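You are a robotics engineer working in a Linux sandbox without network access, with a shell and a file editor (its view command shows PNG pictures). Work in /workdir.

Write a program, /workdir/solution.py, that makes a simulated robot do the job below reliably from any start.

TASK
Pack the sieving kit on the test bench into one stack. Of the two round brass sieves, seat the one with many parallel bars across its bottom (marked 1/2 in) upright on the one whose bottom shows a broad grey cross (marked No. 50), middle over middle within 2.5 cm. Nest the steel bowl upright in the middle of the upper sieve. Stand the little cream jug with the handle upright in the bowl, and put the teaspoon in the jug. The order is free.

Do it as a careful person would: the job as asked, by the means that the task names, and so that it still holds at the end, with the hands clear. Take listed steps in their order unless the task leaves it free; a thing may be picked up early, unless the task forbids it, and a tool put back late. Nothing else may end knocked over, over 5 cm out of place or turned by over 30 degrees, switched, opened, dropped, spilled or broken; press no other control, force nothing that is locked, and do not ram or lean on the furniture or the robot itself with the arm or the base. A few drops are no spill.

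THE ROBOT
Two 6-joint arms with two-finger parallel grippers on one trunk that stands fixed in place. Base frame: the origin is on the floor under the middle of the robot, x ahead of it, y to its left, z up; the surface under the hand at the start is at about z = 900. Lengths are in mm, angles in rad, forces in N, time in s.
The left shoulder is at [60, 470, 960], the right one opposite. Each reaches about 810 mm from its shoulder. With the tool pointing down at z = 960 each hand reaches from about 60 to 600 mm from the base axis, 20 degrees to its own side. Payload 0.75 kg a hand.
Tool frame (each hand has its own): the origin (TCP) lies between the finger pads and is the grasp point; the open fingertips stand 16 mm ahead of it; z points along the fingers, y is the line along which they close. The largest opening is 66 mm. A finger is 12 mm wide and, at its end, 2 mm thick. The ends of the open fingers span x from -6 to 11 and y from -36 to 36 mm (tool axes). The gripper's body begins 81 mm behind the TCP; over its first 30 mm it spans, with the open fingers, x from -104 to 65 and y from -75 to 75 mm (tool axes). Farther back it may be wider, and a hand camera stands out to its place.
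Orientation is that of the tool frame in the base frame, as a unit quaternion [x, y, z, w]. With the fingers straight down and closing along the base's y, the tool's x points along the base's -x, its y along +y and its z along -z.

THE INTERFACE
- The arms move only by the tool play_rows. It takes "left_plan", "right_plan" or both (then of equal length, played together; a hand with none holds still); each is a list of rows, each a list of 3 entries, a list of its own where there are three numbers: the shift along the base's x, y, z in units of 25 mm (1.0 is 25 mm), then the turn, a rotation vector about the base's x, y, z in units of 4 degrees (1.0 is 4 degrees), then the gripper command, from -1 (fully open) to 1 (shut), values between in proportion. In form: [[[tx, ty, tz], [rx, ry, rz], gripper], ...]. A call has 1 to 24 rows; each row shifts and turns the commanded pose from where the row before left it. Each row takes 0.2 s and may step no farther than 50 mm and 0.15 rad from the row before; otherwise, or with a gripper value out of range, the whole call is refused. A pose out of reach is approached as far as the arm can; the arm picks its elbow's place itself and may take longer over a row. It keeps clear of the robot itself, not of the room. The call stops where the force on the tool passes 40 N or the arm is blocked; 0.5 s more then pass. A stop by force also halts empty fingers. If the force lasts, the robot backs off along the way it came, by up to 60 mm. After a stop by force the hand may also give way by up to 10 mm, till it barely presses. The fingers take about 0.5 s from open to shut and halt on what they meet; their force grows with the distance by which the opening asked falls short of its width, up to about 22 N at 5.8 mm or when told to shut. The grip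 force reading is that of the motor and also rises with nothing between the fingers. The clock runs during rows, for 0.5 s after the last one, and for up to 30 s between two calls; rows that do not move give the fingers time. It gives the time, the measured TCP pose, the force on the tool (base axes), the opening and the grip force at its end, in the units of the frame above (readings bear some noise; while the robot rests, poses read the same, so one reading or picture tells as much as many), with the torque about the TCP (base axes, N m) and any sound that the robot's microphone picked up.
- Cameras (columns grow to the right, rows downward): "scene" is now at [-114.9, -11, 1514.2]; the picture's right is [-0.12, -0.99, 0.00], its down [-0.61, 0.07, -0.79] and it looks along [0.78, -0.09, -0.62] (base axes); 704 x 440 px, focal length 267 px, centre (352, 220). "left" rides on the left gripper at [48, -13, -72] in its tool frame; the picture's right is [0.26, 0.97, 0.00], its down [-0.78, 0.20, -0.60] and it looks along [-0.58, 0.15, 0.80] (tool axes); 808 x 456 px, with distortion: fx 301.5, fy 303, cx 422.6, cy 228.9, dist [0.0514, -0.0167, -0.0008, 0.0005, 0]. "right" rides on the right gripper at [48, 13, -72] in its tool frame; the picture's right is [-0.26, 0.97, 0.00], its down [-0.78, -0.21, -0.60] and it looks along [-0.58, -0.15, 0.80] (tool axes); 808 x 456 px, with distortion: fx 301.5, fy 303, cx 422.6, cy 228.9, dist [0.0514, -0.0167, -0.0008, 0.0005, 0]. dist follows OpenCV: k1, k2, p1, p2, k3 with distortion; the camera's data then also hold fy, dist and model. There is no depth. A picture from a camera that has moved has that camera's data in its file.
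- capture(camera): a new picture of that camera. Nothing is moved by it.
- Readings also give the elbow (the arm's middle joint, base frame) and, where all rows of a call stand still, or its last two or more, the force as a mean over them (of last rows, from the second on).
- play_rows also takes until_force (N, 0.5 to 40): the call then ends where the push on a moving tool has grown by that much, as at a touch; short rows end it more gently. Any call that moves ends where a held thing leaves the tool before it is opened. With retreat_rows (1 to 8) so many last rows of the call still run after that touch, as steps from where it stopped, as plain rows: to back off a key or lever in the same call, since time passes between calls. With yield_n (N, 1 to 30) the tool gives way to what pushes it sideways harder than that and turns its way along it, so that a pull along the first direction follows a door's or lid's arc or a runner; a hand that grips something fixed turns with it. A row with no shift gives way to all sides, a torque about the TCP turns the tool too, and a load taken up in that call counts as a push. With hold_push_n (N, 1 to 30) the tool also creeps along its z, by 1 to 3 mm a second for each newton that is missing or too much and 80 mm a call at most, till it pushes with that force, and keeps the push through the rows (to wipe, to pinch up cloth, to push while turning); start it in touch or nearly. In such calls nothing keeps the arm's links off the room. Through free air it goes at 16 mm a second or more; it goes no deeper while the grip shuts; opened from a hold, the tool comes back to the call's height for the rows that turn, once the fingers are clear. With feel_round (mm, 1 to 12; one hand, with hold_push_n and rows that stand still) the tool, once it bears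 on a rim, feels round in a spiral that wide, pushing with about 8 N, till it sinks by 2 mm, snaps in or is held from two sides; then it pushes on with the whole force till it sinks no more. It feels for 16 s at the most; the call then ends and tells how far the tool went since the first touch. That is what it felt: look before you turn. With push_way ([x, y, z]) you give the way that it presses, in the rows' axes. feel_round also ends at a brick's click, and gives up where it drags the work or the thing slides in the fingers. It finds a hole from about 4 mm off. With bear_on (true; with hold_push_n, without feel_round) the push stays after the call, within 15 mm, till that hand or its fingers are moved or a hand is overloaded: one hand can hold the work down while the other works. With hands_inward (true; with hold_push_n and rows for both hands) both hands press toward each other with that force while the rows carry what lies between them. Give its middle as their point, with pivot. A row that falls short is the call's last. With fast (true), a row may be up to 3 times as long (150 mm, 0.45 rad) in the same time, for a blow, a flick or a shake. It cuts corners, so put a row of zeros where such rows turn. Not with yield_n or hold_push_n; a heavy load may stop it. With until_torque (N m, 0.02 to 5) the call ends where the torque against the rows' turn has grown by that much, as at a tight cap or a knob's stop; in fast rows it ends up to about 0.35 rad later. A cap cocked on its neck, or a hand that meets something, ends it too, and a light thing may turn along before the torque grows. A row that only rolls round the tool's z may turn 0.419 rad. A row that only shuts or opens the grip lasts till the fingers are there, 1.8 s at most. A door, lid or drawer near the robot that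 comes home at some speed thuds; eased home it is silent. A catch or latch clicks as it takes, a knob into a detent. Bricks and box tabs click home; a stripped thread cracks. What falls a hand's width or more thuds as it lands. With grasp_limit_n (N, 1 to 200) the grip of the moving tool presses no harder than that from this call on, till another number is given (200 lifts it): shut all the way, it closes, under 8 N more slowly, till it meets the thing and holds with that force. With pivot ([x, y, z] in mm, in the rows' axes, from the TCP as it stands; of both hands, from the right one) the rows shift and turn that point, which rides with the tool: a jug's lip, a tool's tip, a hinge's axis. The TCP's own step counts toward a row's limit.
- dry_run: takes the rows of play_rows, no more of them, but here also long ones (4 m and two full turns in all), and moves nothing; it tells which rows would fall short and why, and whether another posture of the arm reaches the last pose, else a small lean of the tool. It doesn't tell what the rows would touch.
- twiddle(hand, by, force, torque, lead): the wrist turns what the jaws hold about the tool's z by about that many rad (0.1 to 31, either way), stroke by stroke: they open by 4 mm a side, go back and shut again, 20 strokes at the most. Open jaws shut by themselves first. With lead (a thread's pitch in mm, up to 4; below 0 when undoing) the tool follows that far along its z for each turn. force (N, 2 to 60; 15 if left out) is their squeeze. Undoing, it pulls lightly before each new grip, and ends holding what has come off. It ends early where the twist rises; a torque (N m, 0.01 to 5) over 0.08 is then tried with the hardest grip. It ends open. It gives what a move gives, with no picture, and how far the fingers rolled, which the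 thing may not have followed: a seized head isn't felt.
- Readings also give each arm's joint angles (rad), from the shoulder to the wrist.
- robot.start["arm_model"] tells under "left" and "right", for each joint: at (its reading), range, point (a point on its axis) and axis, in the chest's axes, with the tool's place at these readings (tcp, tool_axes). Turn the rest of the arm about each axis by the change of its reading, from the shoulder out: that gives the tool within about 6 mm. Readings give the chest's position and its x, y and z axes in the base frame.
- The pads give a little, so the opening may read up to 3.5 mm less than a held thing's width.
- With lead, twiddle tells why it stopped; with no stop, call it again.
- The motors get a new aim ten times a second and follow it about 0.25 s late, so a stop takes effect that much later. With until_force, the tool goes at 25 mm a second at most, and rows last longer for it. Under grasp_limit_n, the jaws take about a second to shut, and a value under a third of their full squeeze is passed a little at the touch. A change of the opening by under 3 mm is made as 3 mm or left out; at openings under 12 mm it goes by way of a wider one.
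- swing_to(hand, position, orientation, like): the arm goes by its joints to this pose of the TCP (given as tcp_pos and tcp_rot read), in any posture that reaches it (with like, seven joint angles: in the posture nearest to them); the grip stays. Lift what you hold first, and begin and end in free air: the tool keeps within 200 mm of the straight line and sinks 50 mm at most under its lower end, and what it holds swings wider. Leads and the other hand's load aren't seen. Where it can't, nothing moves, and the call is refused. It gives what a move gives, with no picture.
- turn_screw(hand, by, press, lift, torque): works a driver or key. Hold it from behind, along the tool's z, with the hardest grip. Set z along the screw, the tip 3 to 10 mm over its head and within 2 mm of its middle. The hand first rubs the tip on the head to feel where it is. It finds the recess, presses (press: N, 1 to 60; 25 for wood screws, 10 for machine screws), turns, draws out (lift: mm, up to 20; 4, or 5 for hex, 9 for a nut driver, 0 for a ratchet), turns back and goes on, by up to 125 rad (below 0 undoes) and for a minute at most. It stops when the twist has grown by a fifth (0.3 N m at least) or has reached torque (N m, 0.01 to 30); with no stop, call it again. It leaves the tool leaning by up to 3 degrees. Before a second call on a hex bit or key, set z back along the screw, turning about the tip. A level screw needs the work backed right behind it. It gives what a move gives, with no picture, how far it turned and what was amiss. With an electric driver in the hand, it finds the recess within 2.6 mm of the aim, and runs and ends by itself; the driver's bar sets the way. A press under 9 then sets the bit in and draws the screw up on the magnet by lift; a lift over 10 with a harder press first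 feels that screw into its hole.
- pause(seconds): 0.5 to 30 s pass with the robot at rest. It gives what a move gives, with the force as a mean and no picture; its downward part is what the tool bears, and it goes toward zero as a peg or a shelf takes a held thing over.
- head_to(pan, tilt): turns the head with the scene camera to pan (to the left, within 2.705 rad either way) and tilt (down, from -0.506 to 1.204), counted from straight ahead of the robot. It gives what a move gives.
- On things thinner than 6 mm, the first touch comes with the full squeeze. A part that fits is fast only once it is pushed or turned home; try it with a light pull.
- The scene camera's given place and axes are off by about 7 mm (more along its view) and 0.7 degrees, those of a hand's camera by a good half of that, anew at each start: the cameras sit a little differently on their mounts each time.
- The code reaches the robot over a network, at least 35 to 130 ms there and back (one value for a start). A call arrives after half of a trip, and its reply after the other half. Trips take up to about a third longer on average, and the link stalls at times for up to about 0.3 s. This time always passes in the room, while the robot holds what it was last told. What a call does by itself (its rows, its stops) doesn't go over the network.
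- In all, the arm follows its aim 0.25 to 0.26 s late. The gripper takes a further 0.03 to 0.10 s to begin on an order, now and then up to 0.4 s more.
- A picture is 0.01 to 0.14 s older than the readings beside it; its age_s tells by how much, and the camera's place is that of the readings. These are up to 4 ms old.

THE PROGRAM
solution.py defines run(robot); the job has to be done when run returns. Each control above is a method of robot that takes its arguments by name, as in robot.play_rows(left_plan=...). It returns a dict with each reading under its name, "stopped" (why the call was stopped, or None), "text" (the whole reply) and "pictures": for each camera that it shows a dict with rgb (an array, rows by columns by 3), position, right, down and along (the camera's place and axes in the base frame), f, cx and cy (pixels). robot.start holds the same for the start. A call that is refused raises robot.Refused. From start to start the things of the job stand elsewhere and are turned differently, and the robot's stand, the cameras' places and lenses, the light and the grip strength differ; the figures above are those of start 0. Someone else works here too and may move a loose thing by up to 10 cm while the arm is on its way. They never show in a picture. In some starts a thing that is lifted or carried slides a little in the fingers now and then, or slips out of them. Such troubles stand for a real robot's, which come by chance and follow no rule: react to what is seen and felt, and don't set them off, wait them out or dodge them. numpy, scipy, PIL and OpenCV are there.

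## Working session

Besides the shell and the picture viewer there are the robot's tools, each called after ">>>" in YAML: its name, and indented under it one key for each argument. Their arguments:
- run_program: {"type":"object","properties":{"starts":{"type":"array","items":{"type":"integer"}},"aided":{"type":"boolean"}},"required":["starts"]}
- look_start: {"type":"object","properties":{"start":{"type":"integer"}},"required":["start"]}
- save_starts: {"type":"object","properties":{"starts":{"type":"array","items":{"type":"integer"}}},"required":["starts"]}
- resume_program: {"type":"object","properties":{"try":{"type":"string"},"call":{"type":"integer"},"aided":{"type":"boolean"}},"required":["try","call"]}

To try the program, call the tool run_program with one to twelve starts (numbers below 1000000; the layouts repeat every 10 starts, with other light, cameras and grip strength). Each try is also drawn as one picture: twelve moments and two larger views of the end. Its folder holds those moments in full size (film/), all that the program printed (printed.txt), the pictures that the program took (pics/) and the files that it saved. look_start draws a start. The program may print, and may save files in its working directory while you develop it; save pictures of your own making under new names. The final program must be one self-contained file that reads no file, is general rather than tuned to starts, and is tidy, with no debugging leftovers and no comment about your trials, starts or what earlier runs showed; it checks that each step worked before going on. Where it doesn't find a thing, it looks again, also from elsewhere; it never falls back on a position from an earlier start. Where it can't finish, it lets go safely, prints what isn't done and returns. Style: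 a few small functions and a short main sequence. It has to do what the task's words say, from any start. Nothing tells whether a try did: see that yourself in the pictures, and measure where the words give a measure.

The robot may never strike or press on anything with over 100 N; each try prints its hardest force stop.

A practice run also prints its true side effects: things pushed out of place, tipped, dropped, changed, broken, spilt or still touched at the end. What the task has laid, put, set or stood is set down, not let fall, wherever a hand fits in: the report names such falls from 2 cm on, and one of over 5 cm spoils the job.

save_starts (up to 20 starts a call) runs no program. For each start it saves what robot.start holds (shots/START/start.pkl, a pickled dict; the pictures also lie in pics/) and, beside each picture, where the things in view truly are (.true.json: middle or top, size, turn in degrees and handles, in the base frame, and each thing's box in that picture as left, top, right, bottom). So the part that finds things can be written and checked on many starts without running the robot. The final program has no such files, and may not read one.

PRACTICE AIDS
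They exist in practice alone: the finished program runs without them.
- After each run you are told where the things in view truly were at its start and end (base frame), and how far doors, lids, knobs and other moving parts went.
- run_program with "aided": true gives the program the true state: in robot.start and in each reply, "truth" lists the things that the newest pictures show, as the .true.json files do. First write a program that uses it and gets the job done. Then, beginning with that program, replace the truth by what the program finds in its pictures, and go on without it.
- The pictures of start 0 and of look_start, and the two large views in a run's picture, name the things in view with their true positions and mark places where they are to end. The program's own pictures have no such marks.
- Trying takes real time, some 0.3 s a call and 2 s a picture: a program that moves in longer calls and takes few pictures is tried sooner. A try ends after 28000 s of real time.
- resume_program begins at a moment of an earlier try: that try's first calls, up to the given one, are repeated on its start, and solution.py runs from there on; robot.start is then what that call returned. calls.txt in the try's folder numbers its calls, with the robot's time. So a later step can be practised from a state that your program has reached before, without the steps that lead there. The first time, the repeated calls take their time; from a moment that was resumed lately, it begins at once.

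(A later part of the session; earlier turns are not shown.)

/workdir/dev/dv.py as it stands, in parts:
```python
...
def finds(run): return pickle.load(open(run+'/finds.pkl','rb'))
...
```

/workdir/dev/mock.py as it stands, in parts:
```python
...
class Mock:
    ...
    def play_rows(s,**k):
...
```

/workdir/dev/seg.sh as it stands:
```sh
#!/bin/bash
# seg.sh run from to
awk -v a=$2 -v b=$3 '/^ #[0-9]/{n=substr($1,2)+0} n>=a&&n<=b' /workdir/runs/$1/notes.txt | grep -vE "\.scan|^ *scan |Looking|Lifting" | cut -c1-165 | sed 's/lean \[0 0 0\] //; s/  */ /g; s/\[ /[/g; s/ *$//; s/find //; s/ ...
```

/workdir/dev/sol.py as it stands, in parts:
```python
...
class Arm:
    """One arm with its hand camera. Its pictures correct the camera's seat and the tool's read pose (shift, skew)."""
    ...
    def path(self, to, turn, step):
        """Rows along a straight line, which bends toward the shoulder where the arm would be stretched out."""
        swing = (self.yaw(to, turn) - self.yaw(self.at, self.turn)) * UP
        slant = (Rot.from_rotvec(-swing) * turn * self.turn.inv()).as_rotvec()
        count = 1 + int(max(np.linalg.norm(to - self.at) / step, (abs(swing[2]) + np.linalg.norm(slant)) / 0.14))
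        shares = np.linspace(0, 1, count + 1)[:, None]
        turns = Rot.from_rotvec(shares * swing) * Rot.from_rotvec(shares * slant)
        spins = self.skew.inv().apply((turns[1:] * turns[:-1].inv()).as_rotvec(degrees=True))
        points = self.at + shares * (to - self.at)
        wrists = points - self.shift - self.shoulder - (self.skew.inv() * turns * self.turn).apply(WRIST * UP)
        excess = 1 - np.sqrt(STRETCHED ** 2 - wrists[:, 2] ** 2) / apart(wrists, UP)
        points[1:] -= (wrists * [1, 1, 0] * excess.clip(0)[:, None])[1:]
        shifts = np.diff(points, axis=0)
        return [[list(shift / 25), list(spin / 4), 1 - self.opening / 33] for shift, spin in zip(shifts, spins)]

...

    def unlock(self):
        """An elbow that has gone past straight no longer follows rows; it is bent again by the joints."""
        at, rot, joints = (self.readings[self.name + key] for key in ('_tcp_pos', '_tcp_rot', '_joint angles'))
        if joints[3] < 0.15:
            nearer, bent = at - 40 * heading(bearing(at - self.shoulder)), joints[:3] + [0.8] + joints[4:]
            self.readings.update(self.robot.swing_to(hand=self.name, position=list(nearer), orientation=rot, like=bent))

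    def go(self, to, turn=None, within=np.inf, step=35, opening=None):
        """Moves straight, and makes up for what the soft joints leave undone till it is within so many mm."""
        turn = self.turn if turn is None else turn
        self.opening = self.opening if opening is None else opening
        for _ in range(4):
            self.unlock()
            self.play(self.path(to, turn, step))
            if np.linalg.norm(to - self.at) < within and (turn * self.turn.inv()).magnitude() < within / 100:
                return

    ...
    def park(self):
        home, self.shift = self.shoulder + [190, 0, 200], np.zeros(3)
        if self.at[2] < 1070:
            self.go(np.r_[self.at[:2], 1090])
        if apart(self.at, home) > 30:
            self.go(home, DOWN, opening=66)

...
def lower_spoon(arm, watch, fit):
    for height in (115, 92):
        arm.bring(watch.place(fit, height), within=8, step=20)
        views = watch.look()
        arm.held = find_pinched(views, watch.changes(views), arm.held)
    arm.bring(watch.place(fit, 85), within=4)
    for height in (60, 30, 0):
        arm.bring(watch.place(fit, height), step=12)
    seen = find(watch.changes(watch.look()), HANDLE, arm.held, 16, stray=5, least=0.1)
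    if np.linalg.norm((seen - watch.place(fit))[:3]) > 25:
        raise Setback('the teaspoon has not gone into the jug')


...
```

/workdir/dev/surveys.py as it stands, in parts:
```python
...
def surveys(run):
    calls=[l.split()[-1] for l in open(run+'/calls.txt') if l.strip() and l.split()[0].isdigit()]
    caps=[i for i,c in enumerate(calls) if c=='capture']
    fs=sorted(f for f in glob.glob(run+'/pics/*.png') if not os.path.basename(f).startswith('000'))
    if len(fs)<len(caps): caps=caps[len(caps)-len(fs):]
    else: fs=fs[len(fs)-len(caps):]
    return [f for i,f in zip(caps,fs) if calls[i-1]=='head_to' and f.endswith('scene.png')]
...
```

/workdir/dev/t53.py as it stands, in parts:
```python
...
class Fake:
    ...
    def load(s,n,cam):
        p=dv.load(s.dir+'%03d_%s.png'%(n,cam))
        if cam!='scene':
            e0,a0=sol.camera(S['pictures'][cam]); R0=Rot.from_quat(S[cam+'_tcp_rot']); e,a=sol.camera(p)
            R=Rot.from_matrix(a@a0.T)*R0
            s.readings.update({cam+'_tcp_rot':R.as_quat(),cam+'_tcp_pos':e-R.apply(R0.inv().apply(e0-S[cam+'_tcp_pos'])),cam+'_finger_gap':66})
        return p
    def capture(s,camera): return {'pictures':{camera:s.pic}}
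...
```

```bash
cd /workdir; dev/seg.sh 078_start247 0 45; python3 - <<'E'
import pickle,numpy as np
L=pickle.load(open('runs/078_start247/log.pkl','rb'))
for n in range(0,9):
    k,kw,r=L[n]; print(n,k,np.round(r.get('right_tcp_pos',0)),r.get('right_joint angles'),r.get('time'),r.get('stopped'))
E
```

```text
== survey []
 #1 l d [-32 239 39] at [249 468 1161] F [-7 0 -12] gap 65.5
 #3 r d [-255 -274 70] at [469 -450 1289] F [-6 0 -10] gap 65.9 the arm was blocked; the commanded pose is now the measured
!! SETBACK (stopped in row 23 (right hand): the arm was blocked; the commanded pose is now the measured one,)
== survey []
 #5 r d [-187 -19 -120] at [249 -472 1166] F [8 2 6] gap 65.9
 scan_spoon (479, -231, 0)
== put_spoon [right, left]
 #8 l d [36 -232 -32] at [283 241 1126] F [-5 5 -5] gap 65.5
 [s9] 1/2 in sieve q0.69 [480 36 952] d[0 0 0] ERR [-3 -3 0] true [483 39 952] tilt 0 yaw 155.0
 [l10] 1/2 in sieve q0.63 [494 42 947] d[13 7 -5] lean [2 -4 0] ERR [11 3 -5] true [483 39 952] tilt 0 yaw 155.0
 shift [-0. 0. 11.] skew [-2.1 4.1 0. ]
 #11 l d [1 -1 -8] at [288 234 1117] F [8 -7 8] gap 65.5
 [s12] jug q0.66 [479 39 958] d[0 0 0] ERR [1 -4 -2] true [478 42 960] tilt 0 yaw 21.0
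 [l13] jug q0.51 [479 31 960] d[0 -7 2] ERR [0 -11 1] true [478 42 960] tilt 0 yaw 21.0
 shift [-0. 8. 9.] skew [-2.1 4. -0. ]
 #14 r d [151 407 7] at [394 -65 1170] F [-9 -13 -9] gap 65.9
 #15 r d [3 1 -48] at [398 -59 1106] F [14 18 9] gap 65.9
 #16 r d [-1 -5 16] at [396 -63 1120] F [9 11 2] gap 65.9
 [s17] 1/2 in sieve q0.62 [480 36 952] d[0 0 0] ERR [-3 -3 0] true [483 39 952] tilt 0 yaw 155.0
 [r18] 1/2 in sieve q0.60 [476 39 950] d[-4 3 -2] lean [4 4 0] ERR [-7 0 -2] true [483 39 952] tilt 0 yaw 155.0
 shift [-8. 9. 2.] skew [-4. -4.2 0. ]
== take_spoon [right]
 #19 r d [86 -178 -22] at [485 -243 1103] F [19 11 9] gap 65.9
 #20 r d [-3 3 -54] at [479 -243 1050] F [17 7 4] gap 65.9
 [r21] teaspoon q0.37 [478 -218 902] d[-1 14 2] lean [0 0 -8] ERR [0 10 2] true [478 -228 907] tilt 0 yaw -1.0
 #22 r d [-33 22 -50] at [446 -223 1015] F [2 1 3] gap 27.9
 #23 r d [1 2 -66] at [444 -220 950] F [1 1 5] gap 27.9
 [r24] teaspoon q0.68 [466 -225 900] d[-12 -7 0] lean [0 0 -9] ERR [-12 3 0] true [478 -228 907] tilt 0 yaw -1.0
 #25 r d [1 -10 -13] at [445 -228 936] F [1 2 5] gap 23.9
 #26 r d [0 -2 -9] at [445 -230 927] F [1 1 5] gap 23.9
 #27 r PUSH 3.3s [0 0 0] at [445 -230 916] F [0 2 12] gap 23.9
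 #28 r d [0 0 0] at [445 -230 916] F [-7 -4 8] gap 23.9
 #29 r PUSH 3.6s [0 0 0] at [445 -230 916] F [0 1 14] gap 14.6
 #30 r d [0 0 0] at [445 -229 916] F [0 1 13] gap 6.5
 #31 r d [0 0 186] at [446 -230 1083] F [-7 -5 -9] gap 6.5
 #32 r d [-1 1 18] at [448 -228 1095] F [1 0 -6] gap 6.5
 #33 r d [42 264 96] at [497 40 1176] F [24 20 10] gap 6.5
 #34 r d [-7 -4 15] at [489 38 1193] F [22 18 9] gap 6.5
 [s35, l36] jug q0.58 [479 39 958] d[0 0 0] ERR [1 -4 -2] true [478 42 960] tilt 0 yaw 21.0
 pinched [s35, l36] teaspoon q0.32 [487 51 1147] d[5 -4 -6] lean [67 -25 -108] ERR [-1 -5 -4] true [486 49 1153] tilt 78 yaw -88.0
 #37 r d [-4 -4 -19] at [482 34 1174] F [18 14 4] gap 6.5
 [s38, l39] jug q0.57 [480 39 958] d[0 0 0] ERR [1 -4 -2] true [478 42 960] tilt 0 yaw 21.0
 pinched [s38, l39] teaspoon q0.35 [479 54 1128] d[-1 1 0] lean [76 -27 -107] ERR [1 -3 -4] true [476 50 1133] tilt 84 yaw -78.0
 #40 r d [8 0 -7] at [484 29 1189] F [-18 -13 -8] gap 6.5
 #41 r d [6 6 -22] at [490 34 1167] F [-15 -10 -6] gap 6.5
 #42 r d [0 1 -25] at [491 34 1146] F [3 2 5] gap 6.5
 #43 r d [-1 0 -34] at [491 34 1109] F [5 4 4] gap 6.5
 #44 r d [-1 0 -27] at [491 33 1084] F [4 2 5] gap 6.5
 [s45, l46] jug q0.49 [480 39 958] d[0 1 0] ERR [2 -3 -2] true [478 42 960] tilt 0 yaw 21.0
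 [s45, l46] teaspoon q0.12 [489 50 1034] d[5 -2 -4] lean [73 -22 -109] ERR [7 -5 -4] true [480 48 1040] tilt 82 yaw -98.0
== let_go [right]
0 start [ 513. -190. 1092.] [0.546, 0.88, 0.0, 0.03, 0.017, 2.098, -2.566] 234.2 stopped in row 2 (right hand): the arm was blocked; the commanded pose is now the measured one
1 play_rows [ 513. -190. 1091.] [0.546, 0.88, 0.0, 0.033, 0.017, 2.098, -2.566] 237.3 None
2 swing_to [ 505. -196. 1090.] [0.546, 0.88, 0.0, 0.031, 0.017, 2.147, -2.566] 239.0 None
3 play_rows [ 469. -450. 1289.] [0.188, 0.459, 0.0, 0.044, -0.365, 2.208, -0.265] 244.7 stopped in row 23 (right hand): the arm was blocked; the commanded pose is now the measured one
4 swing_to [ 437. -451. 1280.] [0.206, 0.089, 0.0, 0.73, -0.321, 1.941, -0.141] 246.3 None
5 play_rows [ 249. -472. 1166.] [-0.007, -0.504, 0.0, 1.682, -0.002, 1.941, -0.003] 248.2 None
6 head_to [ 248. -472. 1166.] [-0.009, -0.508, 0.0, 1.688, 0.0, 1.943, -0.003] 249.4 None
7 capture 0 None None None
8 play_rows [ 246. -472. 1165.] [-0.01, -0.51, 0.0, 1.691, 0.0, 1.943, -0.003] 255.1 None
```

```bash
cd /workdir; sed -i 's/HANDLE, arm.held, 16, stray=5, least=0.1)/HANDLE, arm.held, 16, stray=5, least=0.05)/; s/nearer, bent = at - 40 \* heading/nearer, bent = at - 80 * heading/; s/joints\[:3\] + \[0.8\] + joints/joints[:3] + [1.0] + joints/' dev/sol.py; cat > solution.py <<'E'
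import sys; sys.path.insert(0,'/workdir/dev')
import spy, sol
def run(robot):
    r=dict(robot.start)
    robot.start=dict(robot.start,pictures={c:robot.capture(camera=c)['pictures'][c] for c in('left','right')})
    a=sol.Arm(robot,'right',r)
    print(r['right_joint angles']); a.unlock(); print(r['right_joint angles'],r['right_tcp_pos'],r['stopped']); a.park(); print(r['right_joint angles'],r['right_tcp_pos'])
E
```

```text
(no output)
```

>>> resume_program:
  try: "077_start247"
  call: 163

```text
start 247: the program crashed; ended at 243 s after 5 calls; force stops 0; side effects: none; picture: runs/079_start247/film.png
truly, at the start (base frame, mm): test sieve middle [455.0, 266.0, 926.0], turned 178.0 degrees; test sieve middle [484.0, 40.0, 926.0], turned 89.0 degrees; weighing bowl middle [452.0, -395.0, 930.0], turned 92.0 degrees; creamer jug middle [465.0, -216.0, 937.0], turned 4.0 degrees; teaspoon middle [460.0, -115.0, 907.0], turned 0.0 degrees; pan of damp stone middle [460.0, 490.0, 952.0], turned -87.0 degrees; pan of damp stone middle [460.0, 490.0, 917.0], turned -90.0 degrees; tin of asphalt binder middle [460.0, 660.0, 927.0], turned 0.0 degrees; sample cup middle [610.0, 490.0, 955.0], turned 0.0 degrees; asphalt core middle [460.0, 770.0, 931.0], turned 0.0 degrees; sample oven door middle [545.0, 823.0, 1137.0], turned to 0.0 degrees (shut 0.0, open 110.0); bench balance tare key middle [599.0, -405.0, 938.0], slid to -0.0 (shut 0.0, open 3.0)
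truly, at the end (base frame, mm): test sieve middle [483.0, 39.0, 978.0], turned 155.0 degrees; test sieve middle [484.0, 40.0, 926.0], turned 89.0 degrees; weighing bowl middle [486.0, 40.0, 986.0], turned 105.0 degrees; creamer jug middle [491.0, 47.0, 997.0], turned 21.0 degrees; teaspoon middle [478.0, -228.0, 907.0], turned -1.0 degrees; asphalt core middle [700.0, -690.0, 1351.0], turned -70.0 degrees; pan of damp stone middle [460.0, 490.0, 952.0], turned -87.0 degrees; pan of damp stone middle [460.0, 490.0, 917.0], turned -90.0 degrees; hot plate dial middle [634.0, 235.0, 939.0], turned to 0.0 degrees (shut 0.0, open 140.0); asphalt core middle [700.0, -805.0, 1363.0], turned -106.0 degrees; bench balance tare key middle [599.0, -405.0, 938.0], slid to -0.0 (shut 0.0, open 3.0)
truly, parts that move: sample oven door turns from 0 (shut) to 110 (open) degrees: 0 at the start, 0 to 0 on the way, 0 at the end; bench balance tare key slides from 0 (shut) to 3 (open) mm: -0 at the start, -0 to -0 on the way, -0 at the end; gauge plunger slides from 0 (shut) to 75 (open) mm: -0 at the start, -0 to -0 on the way, -0 at the end; bags drawer slides from 0 (shut) to 368 (open) mm: 0 at the start, 0 to 0 on the way, 0 at the end; hot plate dial turns from 0 (shut) to 140 (open) degrees: 0 at the start, 0 to 0 on the way, 0 at the end
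[0.546, 0.88, 0.0, 0.03, 0.017, 2.098, -2.566]
[0.546, 0.862, 0.0, 0.031, 0.017, 2.176, -2.566] [498.0, -200.0, 1099.0] None
Traceback (most recent call last):
  File "solution.py", line 7, in run
    print(r['right_joint angles']); a.unlock(); print(r['right_joint angles'],r['right_tcp_pos'],r['stopped']); a.park(); print(r['right_joint angles'],r['right_tcp_pos'])
                                                                                                                ~~~~~~^^
  File "/workdir/dev/sol.py", line 579, in park
    self.go(home, DOWN, opening=66)
    ~~~~~~~^^^^^^^^^^^^^^^^^^^^^^^^
  File "/workdir/dev/sol.py", line 555, in go
    self.play(self.path(to, turn, step))
    ~~~~~~~~~^^^^^^^^^^^^^^^^^^^^^^^^^^^
  File "/workdir/dev/sol.py", line 540, in play
    raise Setback(self.readings['stopped'])
sol.Setback: stopped in row 23 (right hand): the arm was blocked; the commanded pose is now the measured one
```

```bash
cd /workdir; cat > solution.py <<'E'
import sys; sys.path.insert(0,'/workdir/dev')
import sol, numpy as np
def run(robot):
    r=dict(robot.start)
    def show(r): print([l for l in r['text'].split('\n') if not l.startswith(('left','chest','head','right_f','right_g','right_c','right_tcp_rot','right_e'))])
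    at=np.array(r['right_tcp_pos']); rot=r['right_tcp_rot']; j=r['right_joint angles']
    print(robot.dry_run(right_plan=[[[-2,-1,0],[0,0,0],-1]]*2)['text'][:600])
    r=robot.swing_to(hand='right',position=list(at+[-70,-40,0]),orientation=rot,like=[0.546,0.35,0,1.1,0,1.6,-2.566]); show(r)
    if r['right_joint angles'][3]<.2:
        r=robot.swing_to(hand='right',position=list(at+[-130,-80,30]),orientation=rot); show(r)
    if r['right_joint angles'][3]<.2:
        r=robot.swing_to(hand='right',position=[250,-470,1160],orientation=[0,1,0,0],like=[0,-.5,0,1.7,0,1.94,0]); show(r)
E
```

```text
(no output)
```

>>> resume_program:
  try: "077_start247"
  call: 163

```text
start 247: the program ran to its end; ended at 240 s after 4 calls; force stops 0; side effects: none; picture: runs/080_start247/film.png
truly, at the start (base frame, mm): test sieve middle [455.0, 266.0, 926.0], turned 178.0 degrees; test sieve middle [484.0, 40.0, 926.0], turned 89.0 degrees; weighing bowl middle [452.0, -395.0, 930.0], turned 92.0 degrees; creamer jug middle [465.0, -216.0, 937.0], turned 4.0 degrees; teaspoon middle [460.0, -115.0, 907.0], turned 0.0 degrees; pan of damp stone middle [460.0, 490.0, 952.0], turned -87.0 degrees; pan of damp stone middle [460.0, 490.0, 917.0], turned -90.0 degrees; tin of asphalt binder middle [460.0, 660.0, 927.0], turned 0.0 degrees; sample cup middle [610.0, 490.0, 955.0], turned 0.0 degrees; asphalt core middle [460.0, 770.0, 931.0], turned 0.0 degrees; sample oven door middle [545.0, 823.0, 1137.0], turned to 0.0 degrees (shut 0.0, open 110.0); bench balance tare key middle [599.0, -405.0, 938.0], slid to -0.0 (shut 0.0, open 3.0)
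truly, at the end (base frame, mm): test sieve middle [483.0, 39.0, 978.0], turned 155.0 degrees; test sieve middle [484.0, 40.0, 926.0], turned 89.0 degrees; weighing bowl middle [486.0, 40.0, 986.0], turned 105.0 degrees; creamer jug middle [491.0, 47.0, 997.0], turned 21.0 degrees; teaspoon middle [478.0, -228.0, 907.0], turned -1.0 degrees; asphalt core middle [700.0, -690.0, 1351.0], turned -70.0 degrees; pan of damp stone middle [460.0, 490.0, 952.0], turned -87.0 degrees; bench balance tare key middle [599.0, -405.0, 938.0], slid to -0.0 (shut 0.0, open 3.0); pan of damp stone middle [460.0, 490.0, 917.0], turned -90.0 degrees; hot plate dial middle [634.0, 235.0, 939.0], turned to 0.0 degrees (shut 0.0, open 140.0); asphalt core middle [700.0, -805.0, 1363.0], turned -106.0 degrees; bench balance middle [710.0, -340.0, 929.0], turned -90.0 degrees
truly, parts that move: sample oven door turns from 0 (shut) to 110 (open) degrees: 0 at the start, 0 to 0 on the way, 0 at the end; bench balance tare key slides from 0 (shut) to 3 (open) mm: -0 at the start, -0 to -0 on the way, -0 at the end; gauge plunger slides from 0 (shut) to 75 (open) mm: -0 at the start, -0 to -0 on the way, -0 at the end; bags drawer slides from 0 (shut) to 368 (open) mm: 0 at the start, 0 to 0 on the way, 0 at the end; hot plate dial turns from 0 (shut) to 140 (open) degrees: 0 at the start, 0 to 0 on the way, 0 at the end
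right hand would fall short: row 1, 2 (row 1: joint 3 at its end (1 is at the shoulder); short by 55.0 mm and 0.0 rad; another posture of the arm reaches the last pose)
['time: 236.3', 'right_tcp_pos: [499.0, -199.3, 1099.4]', 'right_joint angles: [0.546, 0.862, 0.0, 0.031, 0.017, 2.169, -2.566]', 'stops so far: 1']
['time: 237.3', 'right_tcp_pos: [485.7, -207.2, 1123.1]', 'right_joint angles: [0.546, 0.813, 0.0, 0.03, 0.021, 2.211, -2.566]', 'stops so far: 1']
['time: 240.0', 'right_tcp_pos: [477.7, -447.0, 1278.1]', 'right_joint angles: [0.096, 0.476, 0.0, 0.037, -0.105, 2.211, -0.117]', 'stops so far: 1']
```

```bash
cd /workdir; cat > solution.py <<'E'
import sys; sys.path.insert(0,'/workdir/dev')
import sol, numpy as np
from scipy.spatial.transform import Rotation as Rot
def run(robot):
    r=dict(robot.start)
    def go(d,n=1):
        nonlocal r
        w=np.array(r['right_tcp_pos'])-Rot.from_quat(r['right_tcp_rot']).apply([0,0,200])-[60,-470,960]; w/=np.linalg.norm(w)
        r=robot.play_rows(right_plan=[[list(w*d/25),[0,0,0],-1]]*n); print(d,n,r['right_tcp_pos'],r['right_joint angles'],r['stopped'])
    for d in (15,30,45):
        go(d); go(-20,3)
        if r['right_joint angles'][3]>.4: break
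E
```

```text
(no output)
```

>>> resume_program:
  try: "077_start247"
  call: 163

```text
start 247: the program ran to its end; ended at 240 s after 6 calls; force stops 0; side effects: none; picture: runs/081_start247/film.png
truly, at the start (base frame, mm): test sieve middle [455.0, 266.0, 926.0], turned 178.0 degrees; test sieve middle [484.0, 40.0, 926.0], turned 89.0 degrees; weighing bowl middle [452.0, -395.0, 930.0], turned 92.0 degrees; creamer jug middle [465.0, -216.0, 937.0], turned 4.0 degrees; teaspoon middle [460.0, -115.0, 907.0], turned 0.0 degrees; pan of damp stone middle [460.0, 490.0, 952.0], turned -87.0 degrees; pan of damp stone middle [460.0, 490.0, 917.0], turned -90.0 degrees; tin of asphalt binder middle [460.0, 660.0, 927.0], turned 0.0 degrees; sample cup middle [610.0, 490.0, 955.0], turned 0.0 degrees; asphalt core middle [460.0, 770.0, 931.0], turned 0.0 degrees; sample oven door middle [545.0, 823.0, 1137.0], turned to 0.0 degrees (shut 0.0, open 110.0); bench balance tare key middle [599.0, -405.0, 938.0], slid to -0.0 (shut 0.0, open 3.0)
truly, at the end (base frame, mm): test sieve middle [483.0, 39.0, 978.0], turned 155.0 degrees; test sieve middle [484.0, 40.0, 926.0], turned 89.0 degrees; weighing bowl middle [486.0, 40.0, 986.0], turned 105.0 degrees; creamer jug middle [491.0, 47.0, 997.0], turned 21.0 degrees; teaspoon middle [478.0, -228.0, 907.0], turned -1.0 degrees; gauge plunger middle [705.0, -50.0, 1093.0], slid to -0.0 (shut 0.0, open 75.0); bench balance tare key middle [599.0, -405.0, 938.0], slid to -0.0 (shut 0.0, open 3.0); core height gauge middle [730.0, -50.0, 1040.0], turned -90.0 degrees; bench balance middle [710.0, -340.0, 929.0], turned -90.0 degrees; pan of damp stone middle [460.0, 490.0, 952.0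], turned -87.0 degrees; pan of damp stone middle [460.0, 490.0, 917.0], turned -90.0 degrees; hot plate dial middle [634.0, 235.0, 939.0], turned to 0.0 degrees (shut 0.0, open 140.0); bags drawer middle [540.0, -150.0, 696.0], slid to 0.0 (shut 0.0, open 368.0)
truly, parts that move: sample oven door turns from 0 (shut) to 110 (open) degrees: 0 at the start, 0 to 0 on the way, 0 at the end; bench balance tare key slides from 0 (shut) to 3 (open) mm: -0 at the start, -0 to -0 on the way, -0 at the end; gauge plunger slides from 0 (shut) to 75 (open) mm: -0 at the start, -0 to -0 on the way, -0 at the end; bags drawer slides from 0 (shut) to 368 (open) mm: 0 at the start, 0 to 0 on the way, 0 at the end; hot plate dial turns from 0 (shut) to 140 (open) degrees: 0 at the start, 0 to 0 on the way, 0 at the end
15 1 [516.8, -188.1, 1080.3] [0.546, 0.845, 0.0, 0.145, 0.017, 2.04, -2.566] None
-20 3 [508.6, -193.3, 1095.6] [0.546, 0.871, 0.0, 0.031, 0.017, 2.119, -2.566] None
30 1 [508.7, -193.4, 1095.6] [0.546, 0.871, 0.0, 0.031, 0.019, 2.119, -2.566] None
-20 3 [508.7, -193.4, 1095.6] [0.546, 0.871, 0.0, 0.03, 0.019, 2.119, -2.566] None
45 1 [508.7, -193.4, 1095.6] [0.546, 0.871, 0.0, 0.03, 0.019, 2.119, -2.566] None
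-20 3 [508.7, -193.4, 1095.6] [0.546, 0.871, 0.0, 0.03, 0.019, 2.121, -2.566] None
```

```bash
cd /workdir; python3 - <<'E'
import re
s=open('dev/sol.py').read()
a=s.index('    def unlock(self):'); b=s.index('    def go(self, to')
s=s[:a]+s[b:]
s=s.replace("            self.unlock()\n","")
s=s.replace("which bends toward the shoulder where the arm would be stretched out.","which bends toward the shoulder where the elbow would lock straight.")
open('dev/sol.py','w').write(s)
E
dev/seg.sh 077_start248 5 36 | grep -E "plan|#" | cut -c1-90; cat > solution.py <<'E'
import sys; sys.path.insert(0,'/workdir/dev')
import spy, sol
sol.EARLY_TRIES = 0
def run(robot):
    spy.run(robot)
E
```

```text
 #5 r d [-14 236 -30] at [234 -237 1134] F [-1 -1 6] gap 66.0
 plan ((0, -99, 30), array([0., -80., -110.]))
 #8 l d [143 -162 -48] at [389 311 1109] F [-12 6 -9] gap 66.0
 #9 l d [7 -4 -48] at [400 305 1067] F [2 0 7] gap 66.0
 #12 l d [-89 -107 -39] at [312 196 1021] F [6 -8 6] gap 66.0
 #14 l d [35 25 -47] at [344 221 981] F [0 -1 7] gap 39.9
 #15 l d [3 0 -7] at [346 221 972] F [0 1 5] gap 39.9
 #16 l d [3 1 -14] at [350 221 959] F [0 -2 6] gap 39.9
 #17 l d [2 1 -16] at [351 222 944] F [1 -2 7] gap 39.9
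 #18 l d [3 0 -14] at [355 222 930] F [2 -2 7] gap 39.9
 #19 l d [0 0 0] at [355 221 930] F [0 0 6] gap 3.0
 #20 l d [0 0 90] at [353 223 997] F [1 -2 -14] gap 3.0
 #21 l d [2 -1 23] at [357 220 1019] F [1 -2 -13] gap 3.0
 #22 l d [-24 -191 0] at [333 32 1030] F [-12 21 -14] gap 3.0
 #25 l d [-24 -32 -15] at [309 0 1015] F [-14 27 -16] gap 3.0
 #26 l d [-1 0 -5] at [309 -1 1012] F [4 -6 3] gap 3.0
 #29 l d [-3 2 -16] at [306 1 994] F [6 -8 3] gap 3.0
 #30 l PUSH 3.4s [0 0 0] at [306 1 982] F [-9 16 -9] gap 2.7
 #33 l d [0 0 0] at [305 1 982] F [7 -15 7] gap 24.9
 #34 l d [0 0 30] at [306 1 1017] F [-13 25 -11] gap 24.9
 #35 l d [-3 5 40] at [303 5 1056] F [-12 24 -12] gap 24.9
 #36 l d [-10 18 34] at [297 18 1075] F [0 3 -6] gap 24.9
```

>>> run_program:
  starts: [247,249,241,252]
  aided: true

```text
start 247: the program ran to its end; ended at 333 s after 234 calls; force stops 0; side effects: none; picture: runs/082_start247/film.png
truly, at the start (base frame, mm): test sieve middle [455.0, 266.0, 926.0], turned 178.0 degrees; test sieve middle [484.0, 40.0, 926.0], turned 89.0 degrees; weighing bowl middle [452.0, -395.0, 930.0], turned 92.0 degrees; creamer jug middle [465.0, -216.0, 937.0], turned 4.0 degrees; teaspoon middle [460.0, -115.0, 907.0], turned 0.0 degrees; pan of damp stone middle [460.0, 490.0, 952.0], turned -87.0 degrees; pan of damp stone middle [460.0, 490.0, 917.0], turned -90.0 degrees; tin of asphalt binder middle [460.0, 660.0, 927.0], turned 0.0 degrees; sample cup middle [610.0, 490.0, 955.0], turned 0.0 degrees; asphalt core middle [460.0, 770.0, 931.0], turned 0.0 degrees; sample oven door middle [545.0, 823.0, 1137.0], turned to 0.0 degrees (shut 0.0, open 110.0); bench balance tare key middle [599.0, -405.0, 938.0], slid to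 -0.0 (shut 0.0, open 3.0)
truly, at the end (base frame, mm): test sieve middle [482.0, 34.0, 978.0], turned 146.0 degrees; test sieve middle [484.0, 40.0, 926.0], turned 89.0 degrees; weighing bowl middle [484.0, 37.0, 986.0], turned 106.0 degrees; creamer jug middle [492.0, 42.0, 997.0], turned 20.0 degrees; teaspoon middle [480.0, 53.0, 1022.0], turned -95.0 degrees; pan of damp stone middle [460.0, 490.0, 952.0], turned -87.0 degrees; pan of damp stone middle [460.0, 490.0, 917.0], turned -90.0 degrees; tin of asphalt binder middle [460.0, 660.0, 927.0], turned 0.0 degrees; sample cup middle [610.0, 490.0, 955.0], turned 0.0 degrees; asphalt core middle [460.0, 770.0, 931.0], turned 0.0 degrees; bench balance tare key middle [599.0, -405.0, 938.0], slid to -0.0 (shut 0.0, open 3.0); sample oven power switch middle [556.0, 715.0, 957.0], turned to -12.0 degrees (shut -12.0, open 12.0)
truly, parts that move: sample oven door turns from 0 (shut) to 110 (open) degrees: 0 at the start, 0 to 0 on the way, 0 at the end; bench balance tare key slides from 0 (shut) to 3 (open) mm: -0 at the start, -0 to -0 on the way, -0 at the end; sample oven power switch turns from -12 (shut) to 12 (open) degrees: -12 at the start, -12 to -12 on the way, -12 at the end; gauge plunger slides from 0 (shut) to 75 (open) mm: -0 at the start, -0 to -0 on the way, -0 at the end; hot plate dial turns from 0 (shut) to 140 (open) degrees: 0 at the start, 0 to 0 on the way, 0 at the end; bags drawer slides from 0 (shut) to 368 (open) mm: 0 at the start, 0 to 0 on the way, 0 at the end; discs drawer slides from 0 (shut) to 368 (open) mm: 0 at the start, 0 to 0 on the way, 0 at the end
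['#135 the fingers missed the teaspoon']

start 249: the program ran to its end; ended at 273 s after 196 calls; force stops 0; side effects: none; picture: runs/082_start249/film.png
truly, at the start (base frame, mm): test sieve middle [515.0, 219.0, 926.0], turned -3.0 degrees; test sieve middle [492.0, -19.0, 926.0], turned -82.0 degrees; weighing bowl middle [458.0, -425.0, 930.0], turned 93.0 degrees; creamer jug middle [462.0, -250.0, 937.0], turned 0.0 degrees; teaspoon middle [460.0, -165.0, 907.0], turned 0.0 degrees; pan of damp stone middle [460.0, 440.0, 952.0], turned -87.0 degrees; pan of damp stone middle [460.0, 440.0, 917.0], turned -90.0 degrees; tin of asphalt binder middle [460.0, 610.0, 927.0], turned 0.0 degrees; asphalt core middle [460.0, 720.0, 931.0], turned 0.0 degrees; sample cup middle [610.0, 440.0, 955.0], turned 0.0 degrees; sample oven power switch middle [556.0, 665.0, 957.0], turned to -12.0 degrees (shut -12.0, open 12.0); sample oven door middle [545.0, 773.0, 1137.0], turned to 0.0 degrees (shut 0.0, open 110.0); bench balance tare key middle [599.0, -455.0, 938.0], slid to -0.0 (shut 0.0, open 3.0); gauge plunger middle [705.0, -100.0, 1093.0], slid to -0.0 (shut 0.0, open 75.0)
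truly, at the end (base frame, mm): test sieve middle [488.0, -24.0, 978.0], turned -36.0 degrees; test sieve middle [492.0, -19.0, 926.0], turned -82.0 degrees; weighing bowl middle [485.0, -21.0, 986.0], turned 118.0 degrees; creamer jug middle [491.0, -19.0, 997.0], turned 15.0 degrees; teaspoon middle [489.0, -2.0, 1029.0], turned -121.0 degrees; pan of damp stone middle [460.0, 440.0, 952.0], turned -87.0 degrees; pan of damp stone middle [460.0, 440.0, 917.0], turned -90.0 degrees; tin of asphalt binder middle [460.0, 610.0, 927.0], turned 0.0 degrees; asphalt core middle [460.0, 720.0, 931.0], turned 0.0 degrees; sample oven power switch middle [556.0, 665.0, 957.0], turned to -12.0 degrees (shut -12.0, open 12.0); sample oven door middle [545.0, 773.0, 1137.0], turned to 0.0 degrees (shut 0.0, open 110.0); sample cup middle [610.0, 440.0, 955.0], turned 0.0 degrees; bench balance tare key middle [599.0, -455.0, 938.0], slid to -0.0 (shut 0.0, open 3.0)
truly, parts that move: sample oven power switch turns from -12 (shut) to 12 (open) degrees: -12 at the start, -12 to -12 on the way, -12 at the end; sample oven door turns from 0 (shut) to 110 (open) degrees: 0 at the start, 0 to 0 on the way, 0 at the end; bench balance tare key slides from 0 (shut) to 3 (open) mm: -0 at the start, -0 to -0 on the way, -0 at the end; gauge plunger slides from 0 (shut) to 75 (open) mm: -0 at the start, -0 to -0 on the way, -0 at the end; hot plate dial turns from 0 (shut) to 140 (open) degrees: 0 at the start, 0 to 0 on the way, 0 at the end; bags drawer slides from 0 (shut) to 368 (open) mm: 0 at the start, 0 to 0 on the way, 0 at the end; discs drawer slides from 0 (shut) to 368 (open) mm: 0 at the start, 0 to 0 on the way, 0 at the end

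start 241: the program ran to its end; ended at 348 s after 232 calls; force stops 0; side effects: none; picture: runs/082_start241/film.png
truly, at the start (base frame, mm): test sieve middle [427.0, 249.0, 926.0], turned 179.0 degrees; test sieve middle [430.0, 30.0, 926.0], turned 0.0 degrees; weighing bowl middle [400.0, -377.0, 930.0], turned -115.0 degrees; creamer jug middle [381.0, -224.0, 937.0], turned 3.0 degrees; teaspoon middle [410.0, -115.0, 907.0], turned 0.0 degrees; pan of damp stone middle [410.0, 490.0, 952.0], turned -87.0 degrees; pan of damp stone middle [410.0, 490.0, 917.0], turned -90.0 degrees; tin of asphalt binder middle [410.0, 660.0, 927.0], turned 0.0 degrees; sample cup middle [560.0, 490.0, 955.0], turned 0.0 degrees; sample oven power switch middle [506.0, 715.0, 957.0], turned to -12.0 degrees (shut -12.0, open 12.0); asphalt core middle [410.0, 770.0, 931.0], turned 0.0 degrees; bench balance tare key middle [549.0, -405.0, 938.0], slid to -0.0 (shut 0.0, open 3.0); sample oven door middle [495.0, 823.0, 1137.0], turned to 0.0 degrees (shut 0.0, open 110.0); gauge plunger middle [655.0, -50.0, 1093.0], slid to -0.0 (shut 0.0, open 75.0); hot plate dial middle [584.0, 235.0, 939.0], turned to 0.0 degrees (shut 0.0, open 140.0)
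truly, at the end (base frame, mm): test sieve middle [423.0, 29.0, 978.0], turned 151.0 degrees; test sieve middle [430.0, 30.0, 926.0], turned 0.0 degrees; weighing bowl middle [427.0, 27.0, 986.0], turned -95.0 degrees; creamer jug middle [435.0, 28.0, 997.0], turned 19.0 degrees; teaspoon middle [426.0, 38.0, 1022.0], turned -110.0 degrees; pan of damp stone middle [410.0, 490.0, 952.0], turned -87.0 degrees; pan of damp stone middle [410.0, 490.0, 917.0], turned -90.0 degrees; tin of asphalt binder middle [410.0, 660.0, 927.0], turned 0.0 degrees; sample cup middle [560.0, 490.0, 955.0], turned 0.0 degrees; bench balance tare key middle [549.0, -405.0, 938.0], slid to -0.0 (shut 0.0, open 3.0); sample oven door middle [495.0, 823.0, 1137.0], turned to 0.0 degrees (shut 0.0, open 110.0)
truly, parts that move: sample oven power switch turns from -12 (shut) to 12 (open) degrees: -12 at the start, -12 to -12 on the way, -12 at the end; bench balance tare key slides from 0 (shut) to 3 (open) mm: -0 at the start, -0 to -0 on the way, -0 at the end; sample oven door turns from 0 (shut) to 110 (open) degrees: 0 at the start, 0 to 0 on the way, 0 at the end; gauge plunger slides from 0 (shut) to 75 (open) mm: -0 at the start, -0 to -0 on the way, -0 at the end; hot plate dial turns from 0 (shut) to 140 (open) degrees: 0 at the start, 0 to 0 on the way, 0 at the end; bags drawer slides from 0 (shut) to 368 (open) mm: 0 at the start, 0 to 0 on the way, 0 at the end; discs drawer slides from 0 (shut) to 368 (open) mm: 0 at the start, 0 to 0 on the way, 0 at the end
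['#175 ng left the tool; the commanded pose is now the measured one']

start 252: the program ran to its end; ended at 415 s after 284 calls; force stops 0; side effects: none; picture: runs/082_start252/film.png
truly, at the start (base frame, mm): test sieve middle [480.0, 210.0, 926.0], turned 0.0 degrees; test sieve middle [442.0, -18.0, 926.0], turned -85.0 degrees; weighing bowl middle [438.0, -396.0, 930.0], turned 172.0 degrees; creamer jug middle [394.0, -242.0, 937.0], turned 98.0 degrees; teaspoon middle [460.0, -165.0, 907.0], turned 0.0 degrees; pan of damp stone middle [460.0, 440.0, 952.0], turned -87.0 degrees; pan of damp stone middle [460.0, 440.0, 917.0], turned -90.0 degrees; tin of asphalt binder middle [460.0, 610.0, 927.0], turned 0.0 degrees; asphalt core middle [460.0, 720.0, 931.0], turned 0.0 degrees; sample cup middle [610.0, 440.0, 955.0], turned 0.0 degrees; sample oven power switch middle [556.0, 665.0, 957.0], turned to -12.0 degrees (shut -12.0, open 12.0); sample oven door middle [545.0, 773.0, 1137.0], turned to 0.0 degrees (shut 0.0, open 110.0); bench balance tare key middle [599.0, -455.0, 938.0], slid to -0.0 (shut 0.0, open 3.0); gauge plunger middle [705.0, -100.0, 1093.0], slid to -0.0 (shut 0.0, open 75.0)
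truly, at the end (base frame, mm): test sieve middle [437.0, -25.0, 978.0], turned -1.0 degrees; test sieve middle [442.0, -18.0, 926.0], turned -85.0 degrees; weighing bowl middle [437.0, -26.0, 986.0], turned -154.0 degrees; creamer jug middle [429.0, -15.0, 997.0], turned 89.0 degrees; teaspoon middle [442.0, -9.0, 1028.0], turned -108.0 degrees; pan of damp stone middle [460.0, 440.0, 952.0], turned -87.0 degrees; pan of damp stone middle [460.0, 440.0, 917.0], turned -90.0 degrees; tin of asphalt binder middle [460.0, 610.0, 927.0], turned 0.0 degrees; asphalt core middle [460.0, 720.0, 931.0], turned 0.0 degrees; sample oven power switch middle [556.0, 665.0, 957.0], turned to -12.0 degrees (shut -12.0, open 12.0); sample cup middle [610.0, 440.0, 955.0], turned 0.0 degrees; sample oven door middle [545.0, 773.0, 1137.0], turned to 0.0 degrees (shut 0.0, open 110.0); bench balance tare key middle [599.0, -455.0, 938.0], slid to -0.0 (shut 0.0, open 3.0)
truly, parts that move: sample oven power switch turns from -12 (shut) to 12 (open) degrees: -12 at the start, -12 to -12 on the way, -12 at the end; sample oven door turns from 0 (shut) to 110 (open) degrees: 0 at the start, 0 to 0 on the way, 0 at the end; bench balance tare key slides from 0 (shut) to 3 (open) mm: -0 at the start, -0 to -0 on the way, -0 at the end; gauge plunger slides from 0 (shut) to 75 (open) mm: -0 at the start, -0 to -0 on the way, -0 at the end; hot plate dial turns from 0 (shut) to 140 (open) degrees: 0 at the start, 0 to 0 on the way, 0 at the end; bags drawer slides from 0 (shut) to 368 (open) mm: 0 at the start, 0 to 0 on the way, 0 at the end; discs drawer slides from 0 (shut) to 368 (open) mm: 0 at the start, 0 to 0 on the way, 0 at the end
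['#19 the fingers missed the 1/2 in sieve', '#196 the fingers missed the teaspoon', '#227 the fingers missed the teaspoon']
```

```bash
cd /workdir; python3 - <<'E'
import pickle
L=pickle.load(open('runs/077_start248/log.pkl','rb')); last=None
for n,(k,kw,r) in enumerate(L):
    t=[x['centre'] for x in r.get('truth') or [] if 'pan' in x['name']]
    if t and t!=last and len(t)==2: print(n,k,t,r.get('left_tcp_pos')); last=t
E
dev/seg.sh 082_start247 120 135 | cut -c1-130;echo; dev/seg.sh 082_start252 10 19| cut -c1-130; echo; dev/seg.sh 082_start252 183 196| cut -c1-130; dev/seg.sh 082_start252 214 227| cut -c1-130
```

```text
0 start [[410.0, 440.0, 952.0], [410.0, 440.0, 917.0]] [300.3, 469.9, 1160.5]
18 play_rows [[410.0, 440.0, 917.0], [410.0, 440.0, 952.0]] [355.3, 222.3, 930.1]
19 play_rows [[410.0, 442.0, 952.0], [410.0, 443.0, 917.0]] [354.7, 221.4, 929.5]
 #122 r d [72 -107 -26] at [465 -176 1098] F [17 10 7] gap 66.1
 #123 r d [4 2 -55] at [468 -176 1044] F [15 9 3] gap 66.1
 [r124] teaspoon q0.40 [464 -102 900] d[-1 17 0] lean [0 0 -4] ERR [4 13 0] true [460 -115 907] tilt 0 yaw 0.0
 #125 r d [-38 41 -46] at [428 -137 1016] F [2 1 6] gap 28.1
 #126 r d [3 17 -66] at [432 -120 949] F [2 1 6] gap 28.1
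 [r127] teaspoon q0.62 [454 -110 900] d[-11 -7 0] lean [0 0 -6] ERR [-6 5 0] true [460 -115 907] tilt 0 yaw 0.0
 #128 r d [38 -1 17] at [465 -120 962] F [-13 -9 -3] gap 28.1
 #129 r d [5 -1 -23] at [472 -120 944] F [2 1 5] gap 23.9
 #130 r d [-2 0 -5] at [472 -122 938] F [1 0 5] gap 23.9
 #131 r d [-2 1 -9] at [470 -121 928] F [3 0 5] gap 23.9
 #132 r PUSH 3.4s [0 0 0] at [470 -121 923] F [0 -2 11] gap 24.1
 #133 r d [0 0 0] at [470 -121 923] F [1 -1 10] gap 24.1
 #134 r PUSH 3.5s [0 0 0] at [470 -121 921] F [5 0 12] gap 14.2
 #135 r d [0 0 0] at [470 -120 919] F [5 2 10] gap 0.2
!! SETBACK (the fingers missed the teaspoon,)
== survey []

 #12 l d [-111 -79 -54] at [368 240 1009] F [12 -6 2] gap 66.1
 [l13] 1/2 in sieve q0.40 [471 211 901] d[-2 4 1] ERR [-9 1 1] true [480 210 900] tilt 0 yaw 0.0
 shift [-11. -9. -4.] skew [2.6 -1.2 0. ]
 #14 l d [8 -20 -36] at [374 220 983] F [2 0 7] gap 40.0
 #15 l d [3 -1 -10] at [374 219 970] F [-5 2 1] gap 40.0
 #16 l d [6 -7 -11] at [379 215 956] F [-10 7 0] gap 40.0
 #17 l d [5 -10 -10] at [383 205 947] F [-12 8 1] gap 39.8
 #18 l d [4 -7 -13] at [387 197 936] F [-7 5 4] gap 39.8
 #19 l d [0 0 0] at [388 196 935] F [-6 4 2] gap 0.0
!! SETBACK (the fingers missed the 1/2 in sieve,)
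== survey []
== let_go [left]

 #184 r d [-13 -279 -25] at [343 -401 1098] F [15 4 7] gap 66.1
 #185 r d [-2 2 -59] at [338 -401 1039] F [14 2 4] gap 66.1
 [r186] teaspoon q0.21 [339 -311 900] d[10 29 0] lean [0 0 265] ERR [-104 -22 0] true [443 -289 907] tilt 18 yaw -3.0
 #187 r d [16 120 -41] at [347 -287 999] F [-10 -7 -4] gap 28.1
 #188 r d [7 5 -52] at [359 -277 953] F [2 1 6] gap 28.1
 #189 r d [-5 -5 -6] at [354 -280 946] F [2 2 6] gap 28.1
 [r190] teaspoon q0.69 [336 -311 900] d[-3 0 0] lean [0 0 265] ERR [-107 -22 0] true [443 -289 907] tilt 18 yaw -3.0
 #191 r d [-3 -1 -12] at [352 -282 933] F [1 2 7] gap 23.9
 #192 r d [0 1 -9] at [352 -282 925] F [2 -1 7] gap 23.9
 #193 r PUSH 3.4s [0 0 0] at [352 -282 916] F [1 2 16] gap 23.2
 #194 r d [0 0 0] at [351 -282 916] F [-7 -4 8] gap 23.8
 #195 r PUSH 3.4s [0 0 0] at [353 -282 916] F [-3 -3 11] gap 14.0
 #196 r d [0 0 0] at [351 -282 910] F [3 2 6] gap 0.0
!! SETBACK (the fingers missed the teaspoon,)
== survey []
 #216 r d [-14 -238 -27] at [340 -357 1095] F [14 6 7] gap 66.1
 #217 r d [-3 1 -56] at [336 -362 1040] F [15 5 5] gap 66.1
 [r218] teaspoon q0.21 [336 -283 902] d[15 15 2] lean [0 0 265] ERR [-107 6 2] true [443 -289 907] tilt 18 yaw -3.0
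 #219 r d [19 108 -43] at [350 -258 1003] F [-11 -9 -4] gap 28.1
 #220 r d [5 4 -56] at [357 -248 950] F [2 1 6] gap 28.1
 [r221] teaspoon q0.66 [329 -292 900] d[-7 -9 0] lean [0 0 260] ERR [-114 -3 0] true [443 -289 907] tilt 18 yaw -3.0
 #222 r d [-4 -5 -15] at [351 -253 934] F [2 2 6] gap 23.9
 #223 r d [1 -1 -10] at [352 -253 925] F [2 2 7] gap 23.9
 #224 r PUSH 3.4s [0 0 0] at [353 -253 916] F [0 1 13] gap 23.6
 #225 r d [0 -1 0] at [353 -253 916] F [4 4 14] gap 23.6
 #226 r PUSH 4.0s [0 0 0] at [353 -253 912] F [-2 0 9] gap 13.0
 #227 r d [0 0 0] at [352 -254 910] F [1 0 6] gap 0.0
!! SETBACK (the fingers missed the teaspoon,)
== survey []
```

```bash
cd /workdir/dev; cat t65.py; cat surveys.py; grep -l spoonset *.py; grep -n "scan_spoon" ../runs/082_start252/notes.txt; grep -n "scan \['s.*bowl" ../runs/082_start252/notes.txt | cut -c1-40
```

```text
import sys,pickle,numpy as np,time
sys.path.insert(0,'/workdir/dev'); import sol,dv
from multiprocessing import Pool
SH={s.name:s for s in (sol.CROSS,sol.BARS,sol.BOWL,sol.JUG)}
def f(c):
    import cv2; cv2.setNumThreads(1)
    fn,t,w=c; p=dv.load(fn); v=sol.View(p,*sol.camera(p),(2,1.2,.7,8)); w={SH[k]:w[k] for k in w}
    t0=time.time(); p=sol.scan_spoon(v,w,[])
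    return fn,t,p,sol.apart(p,np.array(t)),np.degrees(sol.wrapped(p[5]-np.radians(t[2]))),time.time()-t0
if __name__=='__main__':
    D=pickle.load(open('spoonset.pkl','rb'))
    with Pool(2) as P: R=P.map(f,D)
    for fn,t,p,d,a,_ in R:
        if d>28 or abs(a)>9: print(fn[14:-10].replace('/pics',''),np.round(t).astype(int),p[:2],round(d),round(a))
    print(len(R),np.percentile([r[3] for r in R],[50,95]),np.percentile([abs(r[4]) for r in R],[50,95]),np.mean([r[5] for r in R]))
import glob,os
def surveys(run):
    calls=[l.split()[-1] for l in open(run+'/calls.txt') if l.strip() and l.split()[0].isdigit()]
    caps=[i for i,c in enumerate(calls) if c=='capture']
    fs=sorted(f for f in glob.glob(run+'/pics/*.png') if not os.path.basename(f).startswith('000'))
    if len(fs)<len(caps): caps=caps[len(caps)-len(fs):]
    else: fs=fs[len(fs)-len(caps):]
    return [f for i,f in zip(caps,fs) if calls[i-1]=='head_to' and f.endswith('scene.png')]
if __name__=='__main__':
    n=0
    for r in sorted(glob.glob('/workdir/runs/*')):
        try: s=surveys(r)
        except Exception as e: print(r,e); continue
        n+=len(s); print(os.path.basename(r),len(s),end='; ')
    print(n)
t64.py
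t65.py
t66.py
t67.py
214:    scan_spoon (465, -165, 0)
273:    scan_spoon (328, -340, 270)
325:    scan_spoon (321, -298, 270)
376:    scan_spoon (451, -287, 355)
15:    scan ['s4'] bowl q0.69 [ 443 -395
57:    scan ['s27'] bowl q0.66 [ 439 -39
110:    scan ['s63'] bowl q0.66 [ 443 -3
161:    scan ['s97'] bowl q0.77 [436 -22
213:    scan ['s132'] bowl q0.71 [433 -2
272:    scan ['s172'] bowl q0.71 [433 -2
324:    scan ['s204'] bowl q0.71 [430 -2
375:    scan ['s235'] bowl q0.74 [436 -2
442:    scan ['s284'] bowl q0.72 [434 -2
```

```bash
cd /workdir/dev; cat > t68.py <<'E'
"""adds the survey pictures of aided runs, with the spoon lying on the bench, to the spoon set"""
import sys,pickle,glob,numpy as np
sys.path.insert(0,'/workdir/dev'); import sol
from surveys import surveys
D=pickle.load(open('spoonset.pkl','rb')); have={d[0] for d in D}; n0=len(D)
for run in sorted(glob.glob('/workdir/runs/07[67]*')+glob.glob('/workdir/runs/08[2-9]*')):
    try: F=pickle.load(open(run+'/finds.pkl','rb')); L=pickle.load(open(run+'/log.pkl','rb'))
    except Exception: continue
    ns=[n for n,(k,kw,r) in enumerate(L) if k=='capture' and L[n-1][0]=='head_to']; fs=surveys(run)
    if len(ns)!=len(fs): print('skip',run); continue
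    seen=set()
    for n,fn in zip(ns,fs):
        w={x['shape']:x['pose'] for x in F if x['kind']=='scan' and x['views'][0]['n']==n}
        t=[x for x in L[n][2].get('truth') or [] if 'spoon' in x['name']]
        if len(w)<4 or not t or t[0]['centre'][2]>915 or fn in have: continue
        key=(tuple(np.round(np.array(t[0]['centre'])/10)),round(L[n-1][1]['pan'],1),w['jug'][2]>901)
        if key in seen: continue
        seen.add(key); D.append((fn,(t[0]['centre'][0],t[0]['centre'][1],t[0]['yaw']),w))
print(n0,len(D)); pickle.dump(D,open('spoonset.pkl','wb'))
E
cp spoonset.pkl spoonset0.pkl; python3 t68.py; time python3 t65.py
```

```text
122 182
017_start7/004 [ 460 -115    0] [ 489.5 -105.5] 31 0
017_start7/038 [ 461 -101    9] [489.5 -88. ] 31 1
017_start8/004 [ 410 -165    0] [ 381. -165.] 29 -5
017_start8/311 [ 410 -165    0] [ 381. -165.] 29 -5
024_start44/041 [ 466 -129 -180] [ 493.  -119.5] 29 0
082_start252/190 [ 443 -289   -3] [ 328.5 -340. ] 125 -87
082_start252/224 [ 443 -289   -3] [ 321.5 -298. ] 122 -87
182 [10.82731763 26.17350887] [1. 5.] 2.2592592737176918
real	3m33.443s
user	6m34.146s
sys	0m16.579s
```

```bash
cd /workdir; python3 - <<'E'
import cv2,numpy as np
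T=[cv2.resize(cv2.imread('runs/082_start252/pics/%s_scene.png'%n)[140:270,260:520],None,fx=2.6,fy=2.6,interpolation=cv2.INTER_CUBIC) for n in ('190','224')]
cv2.imwrite('/tmp/m.png',np.hstack(T))
E
```

```text
(no output)
```

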